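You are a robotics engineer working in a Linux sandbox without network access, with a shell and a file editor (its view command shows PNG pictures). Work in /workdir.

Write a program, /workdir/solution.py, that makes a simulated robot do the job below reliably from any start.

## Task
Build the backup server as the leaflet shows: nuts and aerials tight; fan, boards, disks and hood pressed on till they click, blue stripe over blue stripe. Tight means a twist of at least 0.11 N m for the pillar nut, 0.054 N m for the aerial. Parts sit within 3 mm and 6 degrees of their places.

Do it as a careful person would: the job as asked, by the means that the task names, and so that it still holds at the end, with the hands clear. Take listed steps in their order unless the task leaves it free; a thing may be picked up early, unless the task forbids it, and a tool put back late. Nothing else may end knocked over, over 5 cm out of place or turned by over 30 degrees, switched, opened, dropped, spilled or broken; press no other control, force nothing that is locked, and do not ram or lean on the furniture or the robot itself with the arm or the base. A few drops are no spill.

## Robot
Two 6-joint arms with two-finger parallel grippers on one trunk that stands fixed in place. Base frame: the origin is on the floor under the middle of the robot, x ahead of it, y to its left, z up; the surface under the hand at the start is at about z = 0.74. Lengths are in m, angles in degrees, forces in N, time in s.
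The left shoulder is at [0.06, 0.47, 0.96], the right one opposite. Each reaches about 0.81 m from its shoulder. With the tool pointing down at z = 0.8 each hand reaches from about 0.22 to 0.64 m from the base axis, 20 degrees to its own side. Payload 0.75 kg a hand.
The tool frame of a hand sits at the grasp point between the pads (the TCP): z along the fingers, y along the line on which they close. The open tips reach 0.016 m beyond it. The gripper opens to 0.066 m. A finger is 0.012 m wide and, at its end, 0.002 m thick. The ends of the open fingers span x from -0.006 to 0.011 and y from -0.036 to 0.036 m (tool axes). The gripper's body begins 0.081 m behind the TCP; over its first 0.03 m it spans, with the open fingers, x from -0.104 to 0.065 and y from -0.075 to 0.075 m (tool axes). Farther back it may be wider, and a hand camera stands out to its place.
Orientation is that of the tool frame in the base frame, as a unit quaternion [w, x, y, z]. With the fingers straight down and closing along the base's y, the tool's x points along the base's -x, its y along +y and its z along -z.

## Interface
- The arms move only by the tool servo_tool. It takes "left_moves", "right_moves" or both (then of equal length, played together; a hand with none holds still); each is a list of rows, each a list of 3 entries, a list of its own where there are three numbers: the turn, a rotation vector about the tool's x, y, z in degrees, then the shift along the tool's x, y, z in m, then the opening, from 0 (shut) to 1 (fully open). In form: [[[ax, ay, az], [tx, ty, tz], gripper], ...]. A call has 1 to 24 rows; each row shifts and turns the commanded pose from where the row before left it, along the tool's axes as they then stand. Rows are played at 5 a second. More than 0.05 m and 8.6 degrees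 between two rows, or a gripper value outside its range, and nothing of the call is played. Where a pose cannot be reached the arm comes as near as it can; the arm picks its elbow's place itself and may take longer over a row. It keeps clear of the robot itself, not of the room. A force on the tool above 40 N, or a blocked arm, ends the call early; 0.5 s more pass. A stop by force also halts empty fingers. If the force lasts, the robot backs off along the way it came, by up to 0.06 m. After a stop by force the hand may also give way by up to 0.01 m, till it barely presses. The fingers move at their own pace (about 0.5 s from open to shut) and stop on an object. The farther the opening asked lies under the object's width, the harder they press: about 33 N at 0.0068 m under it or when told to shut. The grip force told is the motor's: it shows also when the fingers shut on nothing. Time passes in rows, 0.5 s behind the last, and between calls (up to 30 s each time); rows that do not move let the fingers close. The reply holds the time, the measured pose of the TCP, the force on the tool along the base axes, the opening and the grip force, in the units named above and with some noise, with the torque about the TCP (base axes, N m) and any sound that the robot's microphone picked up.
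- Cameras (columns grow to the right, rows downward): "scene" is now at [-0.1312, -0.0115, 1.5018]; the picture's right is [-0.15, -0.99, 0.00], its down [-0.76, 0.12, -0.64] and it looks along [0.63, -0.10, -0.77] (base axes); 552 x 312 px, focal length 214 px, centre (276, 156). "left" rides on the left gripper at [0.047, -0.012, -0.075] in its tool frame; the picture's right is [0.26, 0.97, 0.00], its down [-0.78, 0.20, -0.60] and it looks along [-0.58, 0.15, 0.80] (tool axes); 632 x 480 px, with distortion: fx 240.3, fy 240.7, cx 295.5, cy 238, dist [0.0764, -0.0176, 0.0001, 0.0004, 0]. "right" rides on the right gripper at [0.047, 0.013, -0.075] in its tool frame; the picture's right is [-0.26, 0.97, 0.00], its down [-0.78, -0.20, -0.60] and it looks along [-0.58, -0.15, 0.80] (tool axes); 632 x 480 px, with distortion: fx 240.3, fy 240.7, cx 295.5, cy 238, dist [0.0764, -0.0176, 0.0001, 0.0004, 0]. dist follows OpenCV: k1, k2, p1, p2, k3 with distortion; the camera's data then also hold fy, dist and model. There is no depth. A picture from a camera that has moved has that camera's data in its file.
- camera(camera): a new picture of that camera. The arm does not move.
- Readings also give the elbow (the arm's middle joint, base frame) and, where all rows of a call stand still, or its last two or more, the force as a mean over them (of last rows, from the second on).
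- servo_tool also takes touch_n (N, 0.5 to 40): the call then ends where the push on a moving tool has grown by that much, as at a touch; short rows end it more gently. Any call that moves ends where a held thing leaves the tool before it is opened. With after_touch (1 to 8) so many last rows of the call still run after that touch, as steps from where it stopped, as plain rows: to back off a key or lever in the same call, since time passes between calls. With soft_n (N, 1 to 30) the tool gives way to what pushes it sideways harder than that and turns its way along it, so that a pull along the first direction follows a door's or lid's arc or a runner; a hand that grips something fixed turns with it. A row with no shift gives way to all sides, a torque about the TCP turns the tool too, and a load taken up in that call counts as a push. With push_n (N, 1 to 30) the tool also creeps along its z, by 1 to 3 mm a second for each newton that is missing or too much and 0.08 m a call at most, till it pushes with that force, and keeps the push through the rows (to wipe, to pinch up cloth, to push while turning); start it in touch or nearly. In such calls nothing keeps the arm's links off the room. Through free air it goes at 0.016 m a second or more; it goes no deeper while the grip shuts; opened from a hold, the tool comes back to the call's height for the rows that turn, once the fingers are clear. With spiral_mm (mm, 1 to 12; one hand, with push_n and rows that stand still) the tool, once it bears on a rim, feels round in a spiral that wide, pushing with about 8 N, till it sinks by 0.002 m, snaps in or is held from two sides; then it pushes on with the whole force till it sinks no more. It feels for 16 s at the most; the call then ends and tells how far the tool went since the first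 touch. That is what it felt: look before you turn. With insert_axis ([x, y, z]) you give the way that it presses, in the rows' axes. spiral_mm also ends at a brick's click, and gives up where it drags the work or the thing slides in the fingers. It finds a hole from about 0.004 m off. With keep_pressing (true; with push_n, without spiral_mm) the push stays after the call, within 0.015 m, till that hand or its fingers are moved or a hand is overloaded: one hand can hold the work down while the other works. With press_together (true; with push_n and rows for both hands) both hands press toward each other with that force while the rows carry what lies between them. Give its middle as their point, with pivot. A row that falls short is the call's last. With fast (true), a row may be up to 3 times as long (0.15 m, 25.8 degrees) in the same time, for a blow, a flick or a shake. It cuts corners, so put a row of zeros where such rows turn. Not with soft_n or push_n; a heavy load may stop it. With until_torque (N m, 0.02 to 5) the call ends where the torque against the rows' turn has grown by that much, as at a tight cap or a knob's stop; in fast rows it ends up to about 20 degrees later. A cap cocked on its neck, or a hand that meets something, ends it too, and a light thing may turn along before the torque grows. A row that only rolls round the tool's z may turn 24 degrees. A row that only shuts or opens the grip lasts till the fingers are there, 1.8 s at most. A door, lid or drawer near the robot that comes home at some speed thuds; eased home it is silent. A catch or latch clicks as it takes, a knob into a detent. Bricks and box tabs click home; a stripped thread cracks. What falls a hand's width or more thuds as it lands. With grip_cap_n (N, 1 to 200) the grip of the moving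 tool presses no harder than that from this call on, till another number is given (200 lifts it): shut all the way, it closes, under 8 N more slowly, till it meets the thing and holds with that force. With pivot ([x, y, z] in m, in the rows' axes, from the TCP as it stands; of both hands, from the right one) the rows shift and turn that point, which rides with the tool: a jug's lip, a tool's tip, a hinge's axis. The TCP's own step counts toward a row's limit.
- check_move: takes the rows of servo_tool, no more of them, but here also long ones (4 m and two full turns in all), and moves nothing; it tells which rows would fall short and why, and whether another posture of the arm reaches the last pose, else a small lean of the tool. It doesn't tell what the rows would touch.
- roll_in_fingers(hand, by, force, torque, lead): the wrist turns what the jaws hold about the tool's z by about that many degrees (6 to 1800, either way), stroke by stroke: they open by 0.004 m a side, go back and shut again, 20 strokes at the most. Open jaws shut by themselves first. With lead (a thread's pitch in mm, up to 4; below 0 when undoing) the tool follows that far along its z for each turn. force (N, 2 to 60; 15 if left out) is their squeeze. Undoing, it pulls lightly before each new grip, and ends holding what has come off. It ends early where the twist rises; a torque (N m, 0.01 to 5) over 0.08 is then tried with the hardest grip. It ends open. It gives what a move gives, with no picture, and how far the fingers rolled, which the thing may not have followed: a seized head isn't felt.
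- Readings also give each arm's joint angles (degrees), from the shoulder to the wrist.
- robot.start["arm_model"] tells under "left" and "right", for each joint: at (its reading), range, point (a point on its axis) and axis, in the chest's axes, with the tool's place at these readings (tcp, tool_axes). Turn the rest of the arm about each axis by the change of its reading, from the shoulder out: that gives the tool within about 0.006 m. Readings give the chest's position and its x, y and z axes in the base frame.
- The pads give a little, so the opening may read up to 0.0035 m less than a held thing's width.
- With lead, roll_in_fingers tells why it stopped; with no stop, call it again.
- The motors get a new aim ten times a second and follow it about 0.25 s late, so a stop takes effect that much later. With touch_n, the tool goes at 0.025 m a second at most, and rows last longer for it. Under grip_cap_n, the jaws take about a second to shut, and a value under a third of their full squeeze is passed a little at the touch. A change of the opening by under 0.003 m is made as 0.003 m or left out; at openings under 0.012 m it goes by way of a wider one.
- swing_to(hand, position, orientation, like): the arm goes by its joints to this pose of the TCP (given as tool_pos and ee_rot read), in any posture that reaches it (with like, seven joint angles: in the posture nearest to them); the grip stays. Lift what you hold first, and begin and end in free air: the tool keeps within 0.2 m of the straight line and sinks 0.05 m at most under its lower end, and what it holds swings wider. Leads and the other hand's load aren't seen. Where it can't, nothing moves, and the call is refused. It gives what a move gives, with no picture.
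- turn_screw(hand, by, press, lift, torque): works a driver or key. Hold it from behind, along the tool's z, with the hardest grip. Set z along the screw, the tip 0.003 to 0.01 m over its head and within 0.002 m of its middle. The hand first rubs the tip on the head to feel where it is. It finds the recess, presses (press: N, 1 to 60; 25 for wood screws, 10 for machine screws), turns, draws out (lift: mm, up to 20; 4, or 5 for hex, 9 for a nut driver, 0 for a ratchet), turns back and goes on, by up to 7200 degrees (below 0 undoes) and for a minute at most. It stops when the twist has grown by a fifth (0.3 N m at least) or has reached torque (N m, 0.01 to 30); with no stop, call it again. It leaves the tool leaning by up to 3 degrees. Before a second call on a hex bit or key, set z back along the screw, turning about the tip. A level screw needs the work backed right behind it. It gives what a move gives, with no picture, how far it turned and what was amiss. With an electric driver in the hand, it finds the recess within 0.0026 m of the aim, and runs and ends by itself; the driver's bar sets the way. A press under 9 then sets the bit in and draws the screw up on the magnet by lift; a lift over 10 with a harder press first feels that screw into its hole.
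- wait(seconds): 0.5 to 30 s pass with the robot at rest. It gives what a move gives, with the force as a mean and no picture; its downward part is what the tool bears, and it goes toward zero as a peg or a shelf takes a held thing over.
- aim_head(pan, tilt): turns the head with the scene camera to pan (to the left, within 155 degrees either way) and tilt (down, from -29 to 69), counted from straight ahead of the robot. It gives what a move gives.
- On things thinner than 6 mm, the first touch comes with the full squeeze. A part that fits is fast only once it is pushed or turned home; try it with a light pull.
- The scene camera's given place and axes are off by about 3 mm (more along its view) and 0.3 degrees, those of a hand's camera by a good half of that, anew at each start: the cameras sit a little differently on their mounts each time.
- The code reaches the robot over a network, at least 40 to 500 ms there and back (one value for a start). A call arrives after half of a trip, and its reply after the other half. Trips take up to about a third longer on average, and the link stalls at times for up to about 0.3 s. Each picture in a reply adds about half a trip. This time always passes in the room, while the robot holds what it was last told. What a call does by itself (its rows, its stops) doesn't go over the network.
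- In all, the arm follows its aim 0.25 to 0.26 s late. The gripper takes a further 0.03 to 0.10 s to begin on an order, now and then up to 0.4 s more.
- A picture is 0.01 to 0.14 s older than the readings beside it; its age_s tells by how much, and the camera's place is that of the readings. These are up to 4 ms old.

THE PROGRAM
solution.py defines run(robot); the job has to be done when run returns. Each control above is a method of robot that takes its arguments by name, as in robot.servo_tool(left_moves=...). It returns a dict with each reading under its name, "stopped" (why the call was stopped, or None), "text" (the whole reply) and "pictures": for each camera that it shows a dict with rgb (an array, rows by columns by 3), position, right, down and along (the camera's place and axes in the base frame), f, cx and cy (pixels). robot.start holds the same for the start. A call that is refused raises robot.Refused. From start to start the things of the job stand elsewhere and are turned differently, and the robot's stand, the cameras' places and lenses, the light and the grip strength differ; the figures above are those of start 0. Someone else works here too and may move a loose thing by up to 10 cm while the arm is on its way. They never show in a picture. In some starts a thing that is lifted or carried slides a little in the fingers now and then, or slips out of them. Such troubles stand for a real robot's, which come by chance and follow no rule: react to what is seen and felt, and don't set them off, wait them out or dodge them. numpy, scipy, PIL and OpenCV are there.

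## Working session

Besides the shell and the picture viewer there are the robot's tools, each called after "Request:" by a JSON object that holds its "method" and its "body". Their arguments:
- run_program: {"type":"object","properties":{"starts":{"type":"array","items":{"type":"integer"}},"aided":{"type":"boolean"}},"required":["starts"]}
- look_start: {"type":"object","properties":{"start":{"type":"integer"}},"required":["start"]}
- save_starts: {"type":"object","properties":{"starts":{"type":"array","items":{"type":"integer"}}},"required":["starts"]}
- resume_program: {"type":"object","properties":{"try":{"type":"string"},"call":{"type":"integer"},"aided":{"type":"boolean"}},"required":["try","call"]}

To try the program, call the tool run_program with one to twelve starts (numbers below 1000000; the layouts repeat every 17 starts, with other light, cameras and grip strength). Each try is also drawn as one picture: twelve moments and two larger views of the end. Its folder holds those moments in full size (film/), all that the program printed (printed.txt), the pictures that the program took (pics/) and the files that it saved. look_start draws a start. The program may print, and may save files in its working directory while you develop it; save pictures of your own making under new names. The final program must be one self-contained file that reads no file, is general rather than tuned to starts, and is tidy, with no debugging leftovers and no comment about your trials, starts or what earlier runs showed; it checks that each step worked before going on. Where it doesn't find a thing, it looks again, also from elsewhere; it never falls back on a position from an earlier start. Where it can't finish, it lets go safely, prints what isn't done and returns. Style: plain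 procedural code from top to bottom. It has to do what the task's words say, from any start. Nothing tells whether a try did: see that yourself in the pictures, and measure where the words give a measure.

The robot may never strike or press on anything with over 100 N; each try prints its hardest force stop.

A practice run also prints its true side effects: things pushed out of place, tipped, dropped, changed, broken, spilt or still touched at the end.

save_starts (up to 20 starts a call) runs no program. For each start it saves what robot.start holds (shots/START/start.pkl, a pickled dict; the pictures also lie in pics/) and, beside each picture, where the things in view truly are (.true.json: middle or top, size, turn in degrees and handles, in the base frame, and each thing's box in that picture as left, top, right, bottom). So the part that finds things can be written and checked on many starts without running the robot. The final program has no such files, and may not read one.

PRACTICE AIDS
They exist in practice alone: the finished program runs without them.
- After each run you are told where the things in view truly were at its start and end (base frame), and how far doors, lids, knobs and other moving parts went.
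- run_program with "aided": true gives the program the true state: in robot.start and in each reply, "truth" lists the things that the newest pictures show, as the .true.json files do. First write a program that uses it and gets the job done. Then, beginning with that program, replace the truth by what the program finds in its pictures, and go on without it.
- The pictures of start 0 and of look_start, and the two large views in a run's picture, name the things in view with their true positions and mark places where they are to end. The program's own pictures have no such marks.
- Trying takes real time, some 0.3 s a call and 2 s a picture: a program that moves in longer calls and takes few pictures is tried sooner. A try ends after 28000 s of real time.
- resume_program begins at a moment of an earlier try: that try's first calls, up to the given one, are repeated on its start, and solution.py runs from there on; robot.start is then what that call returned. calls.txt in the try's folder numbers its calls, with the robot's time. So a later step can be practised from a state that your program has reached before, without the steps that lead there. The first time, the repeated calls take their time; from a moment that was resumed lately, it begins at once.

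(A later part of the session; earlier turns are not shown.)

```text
truly, parts that move: brown pizza box left front ear turns from 90 (shut) to 0 (open) degrees: -0 at the start, -0 to -0 on the way, -0 at the end; brown pizza box left side turns from 90 (shut) to 0 (open) degrees: -0 at the start, -0 to -0 on the way, -0 at the end; brown pizza box inner wall turns from 90 (shut) to 0 (open) degrees: -0 at the start, -0 to -0 on the way, -0 at the end; brown pizza box wall top turns from 90 (shut) to 0 (open) degrees: -0 at the start, -0 to -0 on the way, -0 at the end; brown pizza box front wall turns from 90 (shut) to 0 (open) degrees: -0 at the start, -0 to -0 on the way, -0 at the end; brown pizza box left back ear turns from 90 (shut) to 0 (open) degrees: 0 at the start, 0 to 0 on the way, 0 at the end; brown pizza box right front ear turns from 90 (shut) to 0 (open) degrees: -0 at the start, -0 to -0 on the way, -0 at the end
[900] The server is built.

start 104: the program ran to its end; ended at 1483 s after 870 calls; force stops 0; side effects: none; picture: runs/058_start104/film.png
truly, at the start (base frame, m): server case middle [0.599, 0.05, 0.757], turned 0.0 degrees; processor middle [0.357, -0.026, 0.764], turned -88.0 degrees; heat sink middle [0.442, 0.122, 0.753], turned -6.0 degrees; pillar nut middle [0.567, 0.16, 0.747], turned 75.0 degrees; pillar nut middle [0.338, 0.152, 0.747], turned -118.0 degrees; cooling fan middle [0.365, 0.057, 0.746], turned 8.0 degrees; memory module middle [0.487, 0.291, 0.769], turned -84.0 degrees; memory module middle [0.492, 0.247, 0.769], turned -84.0 degrees; wireless card middle [0.427, 0.263, 0.77], turned -84.0 degrees; hard disk middle [0.604, 0.302, 0.789], turned -84.0 degrees; hard disk middle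 [0.608, 0.258, 0.789], turned -84.0 degrees; server hood middle [0.569, -0.158, 0.792], turned -23.0 degrees; aerial middle [0.361, -0.163, 0.796], turned -88.0 degrees; aerial middle [0.363, -0.208, 0.796], turned -88.0 degrees; peg holder middle [0.36, -0.113, 0.751], turned -88.0 degrees; slotted holder middle [0.539, 0.274, 0.754], turned -84.0 degrees
truly, at the end (base frame, m): server case middle [0.522, -0.116, 0.757], turned 125.0 degrees; server hood middle [0.522, -0.116, 0.802], turned 125.0 degrees; aerial middle [0.523, -0.208, 0.882], turned 80.0 degrees; aerial middle [0.436, -0.085, 0.882], turned 19.0 degrees; brown pizza box left front ear middle [0.428, 0.581, 0.741], turned to -0.0 degrees (shut 90.0, open 0.0); webcam middle [0.475, 0.425, 0.749], turned -6.0 degrees; brown pizza box inner wall middle [0.535, 0.524, 0.741], turned to -0.0 degrees (shut 90.0, open 0.0); brown pizza box left side middle [0.428, 0.688, 0.741], turned to -0.0 degrees (shut 90.0, open 0.0); brown pizza box wall top middle [0.535, 0.552, 0.741], turned to -0.0 degrees (shut 90.0, open 0.0); brown pizza box front wall middle [0.535, 0.581, 0.741], turned to -0.0 degrees (shut 90.0, open 0.0); slotted holder middle [0.538, 0.275, 0.754], turned -84.0 degrees; usb hub middle [0.605, 0.43, 0.748], turned 5.0 degrees
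truly, parts that move: brown pizza box left front ear turns from 90 (shut) to 0 (open) degrees: -0 at the start, -0 to -0 on the way, -0 at the end; brown pizza box inner wall turns from 90 (shut) to 0 (open) degrees: -0 at the start, -0 to -0 on the way, -0 at the end; brown pizza box left side turns from 90 (shut) to 0 (open) degrees: -0 at the start, -0 to -0 on the way, -0 at the end; brown pizza box wall top turns from 90 (shut) to 0 (open) degrees: -0 at the start, -0 to -0 on the way, -0 at the end; brown pizza box front wall turns from 90 (shut) to 0 (open) degrees: -0 at the start, -0 to -0 on the way, -0 at the end
[870] The server is built.

start 105: the program ran to its end; ended at 2008 s after 1063 calls; force stops 0; side effects: none; picture: runs/058_start105/film.png
truly, at the start (base frame, m): server case middle [0.547, 0.045, 0.757], turned -92.0 degrees; processor middle [0.318, -0.053, 0.764], turned -82.0 degrees; heat sink middle [0.342, 0.106, 0.753], turned -90.0 degrees; pillar nut middle [0.394, 0.161, 0.747], turned -158.0 degrees; pillar nut middle [0.382, -0.191, 0.747], turned 4.0 degrees; cooling fan middle [0.413, -0.054, 0.746], turned -97.0 degrees; memory module middle [0.431, 0.277, 0.769], turned -95.0 degrees; memory module middle [0.427, 0.233, 0.769], turned -95.0 degrees; wireless card middle [0.366, 0.261, 0.77], turned -95.0 degrees; hard disk middle [0.547, 0.266, 0.789], turned -95.0 degrees; hard disk middle [0.543, 0.223, 0.789], turned -95.0 degrees; server hood middle [0.544, -0.185, 0.792], turned -5.0 degrees; aerial middle [0.338, -0.189, 0.796], turned -82.0 degrees; aerial middle [0.344, -0.234, 0.796], turned -82.0 degrees; slotted holder middle [0.478, 0.251, 0.754], turned -95.0 degrees; peg holder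 middle [0.331, -0.14, 0.751], turned -82.0 degrees
truly, at the end (base frame, m): server case middle [0.331, 0.097, 0.757], turned 90.0 degrees; server hood middle [0.331, 0.097, 0.802], turned 90.0 degrees; aerial middle [0.28, 0.022, 0.882], turned 46.0 degrees; aerial middle [0.279, 0.172, 0.882], turned 53.0 degrees; webcam middle [0.425, 0.425, 0.749], turned -6.0 degrees; brown pizza box left front ear middle [0.378, 0.581, 0.741], turned to -0.0 degrees (shut 90.0, open 0.0); brown pizza box inner wall middle [0.485, 0.524, 0.741], turned to -0.0 degrees (shut 90.0, open 0.0); brown pizza box wall top middle [0.485, 0.552, 0.741], turned to -0.0 degrees (shut 90.0, open 0.0); brown pizza box front wall middle [0.485, 0.581, 0.741], turned to -0.0 degrees (shut 90.0, open 0.0); brown pizza box left side middle [0.378, 0.688, 0.741], turned to -0.0 degrees (shut 90.0, open 0.0); usb hub middle [0.555, 0.43, 0.748], turned 5.0 degrees; slotted holder middle [0.478, 0.251, 0.754], turned -95.0 degrees; brown pizza box middle [0.485, 0.688, 0.741], turned 0.0 degrees; peg holder middle [0.328, -0.14, 0.751], turned -83.0 degrees; brown pizza box right front ear middle [0.592, 0.581, 0.741], turned to -0.0 degrees (shut 90.0, open 0.0)
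truly, parts that move: brown pizza box left front ear turns from 90 (shut) to 0 (open) degrees: -0 at the start, -0 to -0 on the way, -0 at the end; brown pizza box inner wall turns from 90 (shut) to 0 (open) degrees: -0 at the start, -0 to -0 on the way, -0 at the end; brown pizza box wall top turns from 90 (shut) to 0 (open) degrees: -0 at the start, -0 to -0 on the way, -0 at the end; brown pizza box front wall turns from 90 (shut) to 0 (open) degrees: -0 at the start, -0 to -0 on the way, -0 at the end; brown pizza box left side turns from 90 (shut) to 0 (open) degrees: -0 at the start, -0 to -0 on the way, -0 at the end; brown pizza box right front ear turns from 90 (shut) to 0 (open) degrees: -0 at the start, -0 to -0 on the way, -0 at the end
[158] Setback with the processor: the case is not where it was
[1063] The server is built.

start 106: the program ran to its end; ended at 1512 s after 877 calls; force stops 0; side effects: none; picture: runs/058_start106/film.png
truly, at the start (base frame, m): server case middle [0.478, 0.067, 0.757], turned 92.0 degrees; processor middle [0.351, 0.012, 0.764], turned -89.0 degrees; heat sink middle [0.339, 0.17, 0.753], turned -162.0 degrees; pillar nut middle [0.308, -0.23, 0.747], turned 170.0 degrees; pillar nut middle [0.294, -0.178, 0.747], turned -96.0 degrees; cooling fan middle [0.319, 0.28, 0.746], turned -115.0 degrees; memory module middle [0.456, 0.328, 0.769], turned -95.0 degrees; memory module middle [0.452, 0.284, 0.769], turned -95.0 degrees; wireless card middle [0.391, 0.312, 0.77], turned -95.0 degrees; hard disk middle [0.573, 0.317, 0.789], turned -95.0 degrees; hard disk middle [0.568, 0.273, 0.789], turned -95.0 degrees; server hood middle [0.536, -0.127, 0.792], turned 0.0 degrees; aerial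 middle [0.354, -0.125, 0.796], turned -89.0 degrees; aerial middle [0.355, -0.17, 0.796], turned -89.0 degrees; slotted holder middle [0.503, 0.301, 0.754], turned -95.0 degrees; webcam middle [0.425, 0.475, 0.749], turned -6.0 degrees
truly, at the end (base frame, m): server case middle [0.401, 0.163, 0.757], turned 78.0 degrees; server hood middle [0.401, 0.163, 0.802], turned 78.0 degrees; aerial middle [0.334, 0.1, 0.882], turned -142.0 degrees; aerial middle [0.366, 0.247, 0.882], turned -56.0 degrees; webcam middle [0.425, 0.475, 0.749], turned -6.0 degrees; brown pizza box left front ear middle [0.378, 0.631, 0.741], turned to -0.0 degrees (shut 90.0, open 0.0); brown pizza box inner wall middle [0.485, 0.574, 0.741], turned to -0.0 degrees (shut 90.0, open 0.0); brown pizza box wall top middle [0.485, 0.602, 0.741], turned to -0.0 degrees (shut 90.0, open 0.0); brown pizza box front wall middle [0.485, 0.631, 0.741], turned to -0.0 degrees (shut 90.0, open 0.0); usb hub middle [0.555, 0.48, 0.748], turned 5.0 degrees; slotted holder middle [0.503, 0.302, 0.754], turned -96.0 degrees; brown pizza box left side middle [0.378, 0.738, 0.741], turned to -0.0 degrees (shut 90.0, open 0.0)
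truly, parts that move: brown pizza box left front ear turns from 90 (shut) to 0 (open) degrees: -0 at the start, -0 to -0 on the way, -0 at the end; brown pizza box inner wall turns from 90 (shut) to 0 (open) degrees: -0 at the start, -0 to -0 on the way, -0 at the end; brown pizza box wall top turns from 90 (shut) to 0 (open) degrees: -0 at the start, -0 to -0 on the way, -0 at the end; brown pizza box front wall turns from 90 (shut) to 0 (open) degrees: -0 at the start, -0 to -0 on the way, -0 at the end; brown pizza box left side turns from 90 (shut) to 0 (open) degrees: -0 at the start, -0 to -0 on the way, -0 at the end
[877] The server is built.

start 107: the program ran to its end; ended at 1693 s after 1035 calls; force stops 0; side effects: none; picture: runs/058_start107/film.png
truly, at the start (base frame, m): server case middle [0.603, -0.029, 0.757], turned -95.0 degrees; processor middle [0.416, -0.109, 0.764], turned -96.0 degrees; heat sink middle [0.6, 0.295, 0.753], turned 91.0 degrees; pillar nut middle [0.335, -0.102, 0.747], turned 130.0 degrees; pillar nut middle [0.358, -0.289, 0.753], turned 172.0 degrees; cooling fan middle [0.406, 0.032, 0.746], turned -148.0 degrees; memory module middle [0.417, 0.21, 0.769], turned -90.0 degrees; memory module middle [0.417, 0.166, 0.769], turned -90.0 degrees; wireless card middle [0.354, 0.188, 0.77], turned -90.0 degrees; hard disk middle [0.534, 0.209, 0.789], turned -90.0 degrees; hard disk middle [0.534, 0.165, 0.789], turned -90.0 degrees; server hood middle [0.568, -0.236, 0.792], turned -7.0 degrees; aerial middle [0.402, -0.245, 0.796], turned -96.0 degrees; aerial middle [0.398, -0.29, 0.796], turned -96.0 degrees; slotted holder middle [0.467, 0.188, 0.754], turned -90.0 degrees; peg holder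 middle [0.407, -0.195, 0.751], turned -96.0 degrees
truly, at the end (base frame, m): server case middle [0.413, 0.053, 0.757], turned 4.0 degrees; server hood middle [0.413, 0.053, 0.802], turned 4.0 degrees; aerial middle [0.335, 0.099, 0.882], turned 79.0 degrees; aerial middle [0.484, 0.11, 0.882], turned 80.0 degrees; brown pizza box left front ear middle [0.428, 0.531, 0.741], turned to -0.0 degrees (shut 90.0, open 0.0); webcam middle [0.475, 0.375, 0.749], turned -6.0 degrees; brown pizza box left side middle [0.428, 0.638, 0.741], turned to -0.0 degrees (shut 90.0, open 0.0); brown pizza box inner wall middle [0.535, 0.474, 0.741], turned to -0.0 degrees (shut 90.0, open 0.0); brown pizza box wall top middle [0.535, 0.502, 0.741], turned to -0.0 degrees (shut 90.0, open 0.0); brown pizza box front wall middle [0.535, 0.531, 0.741], turned to -0.0 degrees (shut 90.0, open 0.0); peg holder middle [0.407, -0.196, 0.751], turned -96.0 degrees; brown pizza box middle [0.535, 0.638, 0.741], turned 0.0 degrees; brown pizza box left back ear middle [0.428, 0.745, 0.741], turned to 0.0 degrees (shut 90.0, open 0.0); usb hub middle [0.605, 0.38, 0.748], turned 5.0 degrees; slotted holder middle [0.467, 0.188, 0.754], turned -90.0 degrees
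truly, parts that move: brown pizza box left front ear turns from 90 (shut) to 0 (open) degrees: -0 at the start, -0 to -0 on the way, -0 at the end; brown pizza box left side turns from 90 (shut) to 0 (open) degrees: -0 at the start, -0 to -0 on the way, -0 at the end; brown pizza box inner wall turns from 90 (shut) to 0 (open) degrees: -0 at the start, -0 to -0 on the way, -0 at the end; brown pizza box wall top turns from 90 (shut) to 0 (open) degrees: -0 at the start, -0 to -0 on the way, -0 at the end; brown pizza box front wall turns from 90 (shut) to 0 (open) degrees: -0 at the start, -0 to -0 on the way, -0 at the end; brown pizza box left back ear turns from 90 (shut) to 0 (open) degrees: 0 at the start, 0 to 0 on the way, 0 at the end
[96] Setback with the processor: the case is not where it was
[1035] The server is built.

start 108: the program ran to its end; ended at 1526 s after 895 calls; force stops 0; side effects: none; picture: runs/058_start108/film.png
truly, at the start (base frame, m): server case middle [0.448, 0.027, 0.757], turned -95.0 degrees; processor middle [0.224, -0.019, 0.764], turned -93.0 degrees; heat sink middle [0.301, 0.097, 0.753], turned 161.0 degrees; pillar nut middle [0.301, 0.011, 0.747], turned 133.0 degrees; pillar nut middle [0.276, -0.096, 0.747], turned 67.0 degrees; cooling fan middle [0.321, -0.05, 0.746], turned 87.0 degrees; memory module middle [0.324, 0.255, 0.769], turned -95.0 degrees; memory module middle [0.32, 0.211, 0.769], turned -95.0 degrees; wireless card middle [0.26, 0.239, 0.77], turned -95.0 degrees; hard disk middle [0.441, 0.244, 0.789], turned -95.0 degrees; hard disk middle [0.437, 0.201, 0.789], turned -95.0 degrees; server hood middle [0.438, -0.191, 0.792], turned 7.0 degrees; aerial middle [0.214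, -0.201, 0.796], turned -93.0 degrees; slotted holder middle [0.372, 0.229, 0.754], turned -95.0 degrees; peg holder middle [0.219, -0.106, 0.751], turned -93.0 degrees; webcam middle [0.325, 0.425, 0.749], turned -6.0 degrees
truly, at the end (base frame, m): server case middle [0.346, 0.027, 0.757], turned -102.0 degrees; server hood middle [0.346, 0.027, 0.802], turned -102.0 degrees; aerial middle [0.413, 0.09, 0.882], turned 137.0 degrees; aerial middle [0.381, -0.057, 0.882], turned 77.0 degrees; webcam middle [0.325, 0.425, 0.749], turned -6.0 degrees; brown pizza box left front ear middle [0.278, 0.581, 0.741], turned to -0.0 degrees (shut 90.0, open 0.0); brown pizza box inner wall middle [0.385, 0.524, 0.741], turned to -0.0 degrees (shut 90.0, open 0.0); brown pizza box wall top middle [0.385, 0.552, 0.741], turned to -0.0 degrees (shut 90.0, open 0.0); brown pizza box front wall middle [0.385, 0.581, 0.741], turned to -0.0 degrees (shut 90.0, open 0.0); usb hub middle [0.455, 0.43, 0.748], turned 5.0 degrees; brown pizza box left side middle [0.278, 0.688, 0.741], turned to -0.0 degrees (shut 90.0, open 0.0); brown pizza box right front ear middle [0.492, 0.581, 0.741], turned to -0.0 degrees (shut 90.0, open 0.0); brown pizza box middle [0.385, 0.688, 0.741], turned 0.0 degrees; slotted holder middle [0.371, 0.229, 0.754], turned -95.0 degrees; brown pizza box right side middle [0.492, 0.688, 0.741], turned to -0.0 degrees (shut 90.0, open 0.0); brown pizza box left back ear middle [0.278, 0.795, 0.741], turned to 0.0 degrees (shut 90.0, open 0.0)
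truly, parts that move: brown pizza box left front ear turns from 90 (shut) to 0 (open) degrees: -0 at the start, -0 to -0 on the way, -0 at the end; brown pizza box inner wall turns from 90 (shut) to 0 (open) degrees: -0 at the start, -0 to -0 on the way, -0 at the end; brown pizza box wall top turns from 90 (shut) to 0 (open) degrees: -0 at the start, -0 to -0 on the way, -0 at the end; brown pizza box front wall turns from 90 (shut) to 0 (open) degrees: -0 at the start, -0 to -0 on the way, -0 at the end; brown pizza box left side turns from 90 (shut) to 0 (open) degrees: -0 at the start, -0 to -0 on the way, -0 at the end; brown pizza box right front ear turns from 90 (shut) to 0 (open) degrees: -0 at the start, -0 to -0 on the way, -0 at the end; brown pizza box right side turns from 90 (shut) to 0 (open) degrees: -0 at the start, -0 to -0 on the way, -0 at the end; brown pizza box left back ear turns from 90 (shut) to 0 (open) degrees: 0 at the start, 0 to 0 on the way, 0 at the end
[94] Setback with the processor: the nut 2 is not where it was
[895] The server is built.
```

```bash
cd /workdir && ls && wc -l src/* && ls runs | tail -20 && cat lg.sh
```

```text
allmock.sh
allplan.sh
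an1.py
an2.py
an3.py
an4.py
an_d.py
an_mv.py
an_mv2.py
an_mv3.py
an_mv4.py
an_mv5.py
an_mv6.py
an_n.py
an_p.py
ba0.py
base_explore.py
build.py
c3.py
c4.py
c5.py
c6.py
c_case.py
c_case2.py
c_models.py
c_nut.py
c_nut2.py
c_nut3.py
c_parts.py
c_pts.py
c_pts2.py
cal2.py
calib.py
casefits.pkl
ckcam.py
dev.py
drops.py
ed.py
exp
fing0.py
fing1.py
fitsag.py
full.py
kerr.py
kin.py
lay.py
lg.sh
m.py
mock.py
models_p.py
mont.py
pics
plot.py
pushes.py
rp.py
runs
shots
solution.py
src
src_old
start0
sv.py
t1.py
t10.py
t11.py
t12.py
t13.py
t2.py
t3.py
t4.py
t5.py
t6.py
t7.py
t8.py
t9.py
t_plan.py
t_search.py
tf.py
tf2.py
truth_tab.py
tw.py
v
    80 src/10_geometry.py
    60 src/15_kinematics.py
   125 src/20_shapes.py
   119 src/25_parts.py
   230 src/30_vision.py
   172 src/35_world.py
   198 src/40_arms.py
   115 src/42_room.py
   162 src/45_looking.py
   381 src/47_search.py
   198 src/50_grips.py
   113 src/55_case.py
   165 src/60_handling.py
    94 src/65_ways.py
   313 src/70_fitting.py
    70 src/80_job.py
  2595 total
057_start82
057_start83
057_start84
057_start85
057_start86
057_start87
057_start88
057_start89
058_start102
058_start103
058_start104
058_start105
058_start106
058_start107
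058_start108
058_start90
058_start91
058_start95
058_start96
058_start97
#!/bin/bash
# lg.sh RUN from to [all]
f=$(ls -d runs/$1*)/log.txt
if [ -z "$4" ]; then
awk -F'[][]' -v a=$2 -v b=$3 '$2>=a && $2<=b' $f | grep -v "see .* True share 0.[5-9].*surprise [0-2]" | grep -v "let_go\|next_hop\|plan_case_path \.\|step_back\|  roll " | sed 's/  */ /g; s/array(//g' | cut -c1-150
else awk -F'[][]' -v a=$2 -v b=$3 '$2>=a && $2<=b' $f | sed 's/  */ /g; s/array(//g' | cut -c1-150; fi
```

```bash
cd /workdir && cat src/80_job.py src/70_fitting.py
```

```text
# ---------------------------------------------------------------- the job

def step_back():
    """After a step has gone wrong: frees the hands of what is fixed and lifts them clear."""
    for hand in HANDS:
        if held_by(hand) == "case":
            release_case(hand)
        if not held_by(hand) and ARMS[hand]["opening"] == 0:
            set_width(hand, ARMS[hand]["width"] + 0.01)
        if clearance(pose_of(hand), moving_balls(hand), [hand]) < 0.015:
            rise(hand, 0.04)


def build_in(name):
    """Fits one part, trying anew when something goes wrong. True if it is home."""
    names, stuck = list(SEATS)[list(SEATS).index(name):], False
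    for attempt in range(10):
        try:
            if attempt:
                step_back()
            find_strays()
            if attempt and holder_of(name) and kind_of(name) not in EDGE_ON + LARGE:
                ARMS[holder_of(name)]["grip"]["cost"] += 0.3
                set_down(name)
            if stuck:
                bring_case([name] + names, 3)
            elif not in_place(name) and not holder_of(name):
                if name == "processor" or work_costs(pose_of("case")[None], [name])[0] > 2.5:
                    bring_case(names)
            fit(name)
            return True
        except (Trouble, SESSION["robot"].Refused) as trouble:
            print("Setback with the " + name + ":", trouble)
            stuck = isinstance(trouble, OutOfReach) and not stuck
    return False


def lower_and_open(hand):
    """Lets go of a part where it is, as low as it will go."""
    for _ in range(30):
        if clearance(pose_of(hand), moving_balls(hand), [hand]) > 6 * MM:
            glide(hand, raised(hand, ARMS[hand]["joints"], -8 * MM), 2)
    let_go(hand, None)
    rise(hand, 0.05)


def withdraw():
    """Leaves the hands empty and clear of the work."""
    for hand in HANDS:
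        for step in (step_back, lambda: held_by(hand) and set_down(held_by(hand)),
                     lambda: held_by(hand) and lower_and_open(hand), lambda: park(hand)):
            try:
                step()
            except (Trouble, SESSION["robot"].Refused) as trouble:
                print("Setback in withdrawing:", trouble)


def run(robot):
    wake_arms(robot)
    undone = list(SEATS)
    try:
        first_survey()
        while undone and build_in(undone[0]):
            del undone[0]
    except (Trouble, robot.Refused) as trouble:
        print("Cannot begin:", trouble)
    withdraw()
    print("Not done: " + ", ".join(undone) if undone else "The server is built.")


# ---------------------------------------------------------------- fitting a held part

# How far over its seat a part first meets what guides it (mm).
ENTRIES = {"processor": 3.5, "heat sink": 11, "nut": 6.8, "fan": 3.6, "wireless card": 7.1, "memory": 7.1, "disk": 17.1,
           "hood": 10.9, "aerial": 6.8}
# How far over its seat a part may still be when it rests on its catch (mm).
CATCHES = {"disk": 2.8, "hood": 3.3}
CLICKING = ("fan", "wireless card", "memory", "disk", "hood")
# The twist that counts as tight (N m). The aerial needs less, but the wrist's friction can feign that much.
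TIGHT = {"nut": 0.11, "aerial": 0.1}
STROKE = 155 * DEG


def choose_seat(hand, name):
    """Of the turns with which the held part fits its seat, the easiest for this hand, in the frame of what takes it."""
    base, seat = SEATS[name]
    seats = seat @ seat_turns(name)
    costs = grip_costs(name, pose_of(base) @ seats, [grip is ARMS[hand]["grip"] for grip in GRIPS[kind_of(name)]])
    costs = costs[:, HANDS.index(hand)].min(1)
    if kind_of(name) in RODS:
        costs += 0.3 * readings_for(hand, pose_of(base) @ seats @ ARMS[hand]["grip"]["pose"])[:, 5]
    return seats[costs.argmin()]


def off_seat(name, seat):
    """The twist from a part's seat to the part."""
    return to_twist(inverse(seat) @ between(SEATS[name][0], name))


def over(hand, seat, height):
    """The joint readings at which the held part is this high over its seat."""
    return holding(hand, pose_of(SEATS[held_by(hand)][0]) @ seat @ shift(z=height))


def side_view(hand):
    """The joint readings at which the other hand's camera best sees the held part from the side, or None."""
    name, watcher = held_by(hand), other(hand)
    points = apply(pose_of(name), balls_of(name)[:, :3])
    points = points[points[:, 2] < points[:, 2].min() + 0.035]
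    eyes = np.array([frame(p=points.mean(0)) @ bearing @ spin(Y, dip * DEG) @ shift(z=-distance) @ twirl @ spin(X, -20 * DEG)
                     for bearing in spins(18) for dip in (118, 130) for distance in (0.2, 0.25, 0.3) for twirl in spins(8)])
    tools = eyes @ inverse(MOUNTS[watcher])
    joints, balls = readings_for(watcher, tools), hand_balls(FULL_WIDTH)
    holder = apply(pose_of(hand), hand_balls(ARMS[hand]["width"])[:, :3])
    aside = (tools[:, 1, 3] - pose_of(hand)[1, 3]) * np.sign(SHOULDERS[watcher][1])
    best, most = None, 0
    for i in np.flatnonzero((joint_room(joints) > 6 * DEG) & (aside > 0.05) & (tools[:, 2, 2] < -0.25)):
        gap = norm(apply(tools[i], balls[::3, None, :3]) - holder[::3]).min()
        if gap > 0.06 and clearance(tools[i], balls, [watcher]) > 0.02:
            eye = inverse(eyes[i])
            seen = apply(eye, points)
            bodies = [(shape, eye @ pose) for shape, pose in bodies_before(watcher, name)]
            clear = (cast(seen / seen[:, 2:], bodies, eye[:3, 2])[0] > seen[:, 2]).mean()
            worth = clear * (0.4 + abs(eyes[i, :3, 2] @ pose_of(hand)[:3, 1])) * (2 - tools[i, 2, 2]) / norm(seen.mean(0))
            best, most = (joints[i], worth) if worth > most else (best, most)
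    return best


def watch(hand):
    """Learns from the other hand's camera how the held part stands to its seat."""
    name, watcher, joints = held_by(hand), other(hand), side_view(hand)
    if joints is not None:
        set_width(watcher, FULL_WIDTH)
        travel(watcher, joints)
        view = look(watcher, SEATS[name][0])
        any(notice(view, name, slip(hand, *far)) for far in ([(1.5, 2)] if name == "hood" else [(3, 5), (5, 14)]))
        park(watcher)


def line_up(hand, seat, height, watched):
    """Holds the part this high over its seat, going by pictures that show both. The hood hides its seat from its own hand."""
    name = held_by(hand)
    bases = [] if name == "hood" else [SEATS[name][0]]
    travel(hand, raised(hand, over(hand, seat, height), 0.03))
    loosen("case", creep(0.5, 0.3))
    look(hand, *bases)
    if watched or name == "hood":
        watch(hand)
    move(hand, [over(hand, seat, height + 3 * MM)], 6 * MM, free=kind_of(name) not in EDGE_ON)
    look(hand, *bases)
    settle(hand, over(hand, seat, height), 1.0 * MM)


def push_down(hand, seat, height, force, rows=3):
    """Brings the held part to this height over its seat, pushing straight down with this force. Gives where it got to."""
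    glide(hand, over(hand, seat, min(height, off_seat(held_by(hand), seat)[2] - 1 * MM)), rows, force)
    return off_seat(held_by(hand), seat)


def tipped(name, seat):
    """True if a card has gone aside as it does when one corner is caught and it turns between the pads."""
    return kind_of(name) in EDGE_ON and norm(off_seat(name, seat)[:2]) > 4 * MM


def follow_down(hand, seat):
    """Lets a part that has found its guide slide down it. True if it comes near its seat."""
    name = held_by(hand)
    near, height = CATCHES.get(kind_of(name), 3.8) * MM, off_seat(name, seat)[2]
    for force in (3, 3, 3, 5, 8):
        if height > near - 1 * MM and not clicked():
            before, height = height, push_down(hand, seat, max(height - 5 * MM, 0), force)[2]
            if not clicked() and (height > max(before - 1.5 * MM, near + 2.5 * MM) or tipped(name, seat)):
                return False
    return height < near or clicked()


def hover(hand, seat, height):
    """Lifts the held part straight up to this height, and only then brings it over this seat."""
    name = held_by(hand)
    if off_seat(name, seat)[2] < height - 1 * MM:
        glide(hand, raised(hand, ARMS[hand]["joints"], height - off_seat(name, seat)[2]), 4)
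    settle(hand, over(hand, seat, height), 0.8 * MM, kind_of(name) not in EDGE_ON)


def trial_shift(hand, lap, attempt):
    """Where a part is tried: first at its seat, then a card to and fro along its slot and anything else round about."""
    if kind_of(held_by(hand)) in EDGE_ON:
        way = np.cross(ARMS[hand]["grip"]["pads"][:3, 1], Z) * (-1) ** (lap + attempt)
    else:
        way = turn(Z, (attempt * 120 + lap * 60) * DEG) @ X
    return way * (1.6 + 0.45 * lap) * MM * (attempt > 0)


def touch_down(hand, seat, spot):
    """Lowers the held part by way of this spot in its seat's frame till it sinks no more. Gives the spot at which it stands."""
    for step in range(5):
        push_down(hand, seat @ shift(*spot[:2]), spot[2] - 1.5 * MM, 2, 3 if step else 5)
        before, spot = spot, off_seat(held_by(hand), seat)[:3]
        if step and spot[2] > before[2] - 0.6 * MM:
            break
    return spot


def feel_for_stud(hand, seat, lap):
    """Sets the held rod on its stud well off the middle, then tries places till it sinks by a step. Gives the seat as felt, or None."""
    entry, spots = ENTRIES[kind_of(held_by(hand))] * MM, []
    aims = [turn(Z, 2.4 * lap) @ Y * 3.4 * MM] + [trial_shift(hand, lap, attempt) for attempt in range(4)]
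    while aims:
        aim, level = aims.pop(0), max([entry] + [spot[2] for spot in spots])
        hover(hand, seat @ shift(*aim), level + 4.5 * MM)
        spots.append(touch_down(hand, seat, aim + level * Z))
        top = max(spot[2] for spot in spots)
        sunk = [spot for spot in spots if 2 * MM < top - spot[2] < 4.8 * MM]
        if sunk and sunk[-1] is spots[-1]:
            return seat @ shift(*spots[-1][:2], top - entry)
        if sunk and len(spots) < 5:
            aims.insert(0, sunk[-1] * (1, 1, 0))
    hover(hand, seat, level + 4.5 * MM)
    return None


def feel_for_guide(hand, seat, lap):
    """Touches the held part down lightly, each time a little elsewhere, till it slides in. Gives the seat as felt, or None."""
    name = held_by(hand)
    entry, drift = ENTRIES[kind_of(name)] * MM, np.zeros(3)
    for attempt in range(3):
        aim = seat @ shift(*trial_shift(hand, lap, attempt))
        if attempt:
            hover(hand, aim @ shift(*-drift), max(entry, off[2]) + 2.5 * MM)
        off = push_down(hand, aim @ shift(*-drift), entry - 3.5 * MM, 2 * (entry < 10 * MM), 5)[:3] - drift
        felt, aside = aim @ shift(*off[:2]), norm(off_seat(name, seat)[:2])
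        if off[2] < entry - 1.3 * MM and (name != "fan" or aside < 2 * MM) and follow_down(hand, felt):
            return felt
        if tipped(name, felt) or off_seat(name, seat)[2] < entry - 7 * MM:
            break
        drift += 0.4 * np.clip(off, -3 * MM, 3 * MM) * (1, 1, 0)
    hover(hand, seat, max(entry, off[2]) + 2.5 * MM)
    if kind_of(name) in EDGE_ON:
        square_up(hand)
    return None


def enter(hand, seat, again):
    """Brings the held part into what guides it to its seat. Gives the seat as it was felt."""
    name = held_by(hand)
    SESSION["heard"], is_rod = "", kind_of(name) in RODS
    for lap in range(4):
        line_up(hand, seat, (ENTRIES[kind_of(name)] + (5 if is_rod else 3)) * MM, lap > 0 or again)
        felt = (feel_for_stud if is_rod else feel_for_guide)(hand, seat, lap)
        if felt is not None:
            return felt
    raise Trouble("the " + name + " does not go in")


def clicked():
    return "snap" in SESSION["heard"] or "click" in SESSION["heard"]


def stands_proud(name, seat):
    """True if a part lies beside its seat or has a corner up."""
    points = balls_of(name)[:, :3]
    gaps = apply(inverse(seat) @ between(SEATS[name][0], name), points) - points
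    return gaps[:, 2].max() > 1.2 * MM or norm(gaps[:, :2]).max() > 3.5 * MM


def press_home(hand, seat, felt):
    """Pushes the held part home and lets it go."""
    name = held_by(hand)
    base, clicks = SEATS[name][0], kind_of(name) in CLICKING
    for forces in ((9, 14, 19, 24), (14, 24, 29, 33)) if clicks else ((5,),):
        for force in forces:
            if not clicked() and not tipped(name, felt):
                push_down(hand, felt, 0, force)
        if clicks and not clicked():
            glide(hand, over(hand, felt, off_seat(name, felt)[2] + 3 * MM), 4)
    if not (clicked() if clicks else off_seat(name, felt)[2] < 2.5 * MM):
        if kind_of(name) in EDGE_ON:
            square_up(hand)
        raise Trouble("the " + name + " does not go home")
    let_go(hand, base)
    note(name, base, seat, spread(0.3, 0.3))
    rise(hand, 0.03)
    view = look(hand, base)
    if not clicks and notice(view, name, spread(1.5, 2)) and stands_proud(name, seat):
        attach(name, None)
        raise Trouble("the " + name + " is off its seat")
    note(name, base, seat, spread(0.3, 0.3))


def twist_on(hand):
    """The torque against a roll to the right, as the motors tell it."""
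    return -ARMS[hand]["torque"] @ pose_of(hand)[:3, 2]


def lasting_twist(hand, idle, least):
    """Rolls on in small steps while the twist beyond `idle` stays over `least`. Gives the twists that it read."""
    twists = [twist_on(hand)]
    while len(twists) < 10 and np.mean(twists) - idle > least:
        roll(hand, ARMS[hand]["aim"][5] + 2.5 * DEG)
        twists.append(twist_on(hand))
    return twists


def take_again(hand, name):
    """Opens the hand, turns it back and closes it on a rod that stands on its stud. Gives the wrist's own friction."""
    grip = ARMS[hand]["grip"]
    roll(hand, -STROKE, grip["opening"])
    friction = -twist_on(hand)
    loosen(root_of(name), creep(1, 1))
    look(hand, SEATS[name][0])
    goals = readings_for(hand, pose_of(name) @ spins(72) @ grip["pose"] @ shift(-0.7 * MM))
    settle(hand, goals[np.abs(goals[:, 5] + STROKE).argmin()], 1.0 * MM)
    close_on(hand, name, grip)
    relax(hand)
    return friction


def screw_home(hand):
    """Turns a rod down its thread, stroke by stroke, till the pads slip on it with a twist that is tight."""
    name = held_by(hand)
    (base, seat), tight, idle = SEATS[name], TIGHT[kind_of(name)], [0.05] * 3
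    relax(hand)
    note(name, base, seat @ shift(z=1.5 * MM), spread(0.1, 0.1))
    for _ in range(16):
        idle.append(take_again(hand, name))
        for end in np.linspace(-STROKE, STROKE - 20 * DEG, 5)[1:]:
            roll(hand, end)
            twists = lasting_twist(hand, np.mean(idle), 0.5 * tight + 0.01)
            if len(twists) == 10:
                break
            idle += twists
        if len(twists) == 10 and np.mean(twists[1:]) - np.mean(idle) > tight:
            relax(hand)
            set_width(hand, ARMS[hand]["grip"]["opening"])
            note(name, base, seat, spread(0.1, 0.1))
            back_off(hand, name)
            return
    raise Trouble("the " + name + " does not get tight")


def take_in_place(name):
    """Grips a part that is on its seat but not yet fast; a rod is gripped along its axis. Gives the hand."""
    poses, grips = stances(name)[0], GRIPS[kind_of(name)]
    costs = grip_costs(name, poses, [grip["fits"] and not (kind_of(name) in RODS and grip["lean"]) for grip in grips])
    if not np.isfinite(costs.min()):
        raise OutOfReach("the " + name + " is out of reach")
    stance, h, g = np.unravel_index(costs.argmin(), costs.shape)
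    pick(HANDS[h], name, poses[stance], grips[g])
    return HANDS[h]


def start_thread(hand, seat):
    """Gives a rod on its stud the first turns. A leaning hand cannot turn it, and leaves it there."""
    name = held_by(hand)
    if push_down(hand, seat, ENTRIES[kind_of(name)] * MM / 2, 0)[2] > (ENTRIES[kind_of(name)] - 0.5) * MM:
        raise Trouble("the " + name + " does not stay on its stud")
    if not ARMS[hand]["grip"]["lean"]:
        roll(hand, STROKE)
        return
    let_go(hand, SEATS[name][0])
    note(name, SEATS[name][0], SEATS[name][1] @ shift(z=2 * MM), spread(0.3, 0.3))
    back_off(hand, name)


def fit(name):
    """Brings a part to its seat and makes it fast there."""
    if not in_place(name):
        again = bool(holder_of(name))
        hand = fetch(name)
        seat = choose_seat(hand, name)
        felt = enter(hand, seat, again)
        if kind_of(name) in RODS:
            start_thread(hand, felt)
    if in_place(name):
        SESSION["heard"], seat = "", between(SEATS[name][0], name)
        felt = seat
        hand = take_in_place(name)
    if kind_of(name) in RODS:
        screw_home(hand)
    else:
        press_home(hand, seat, felt)
```

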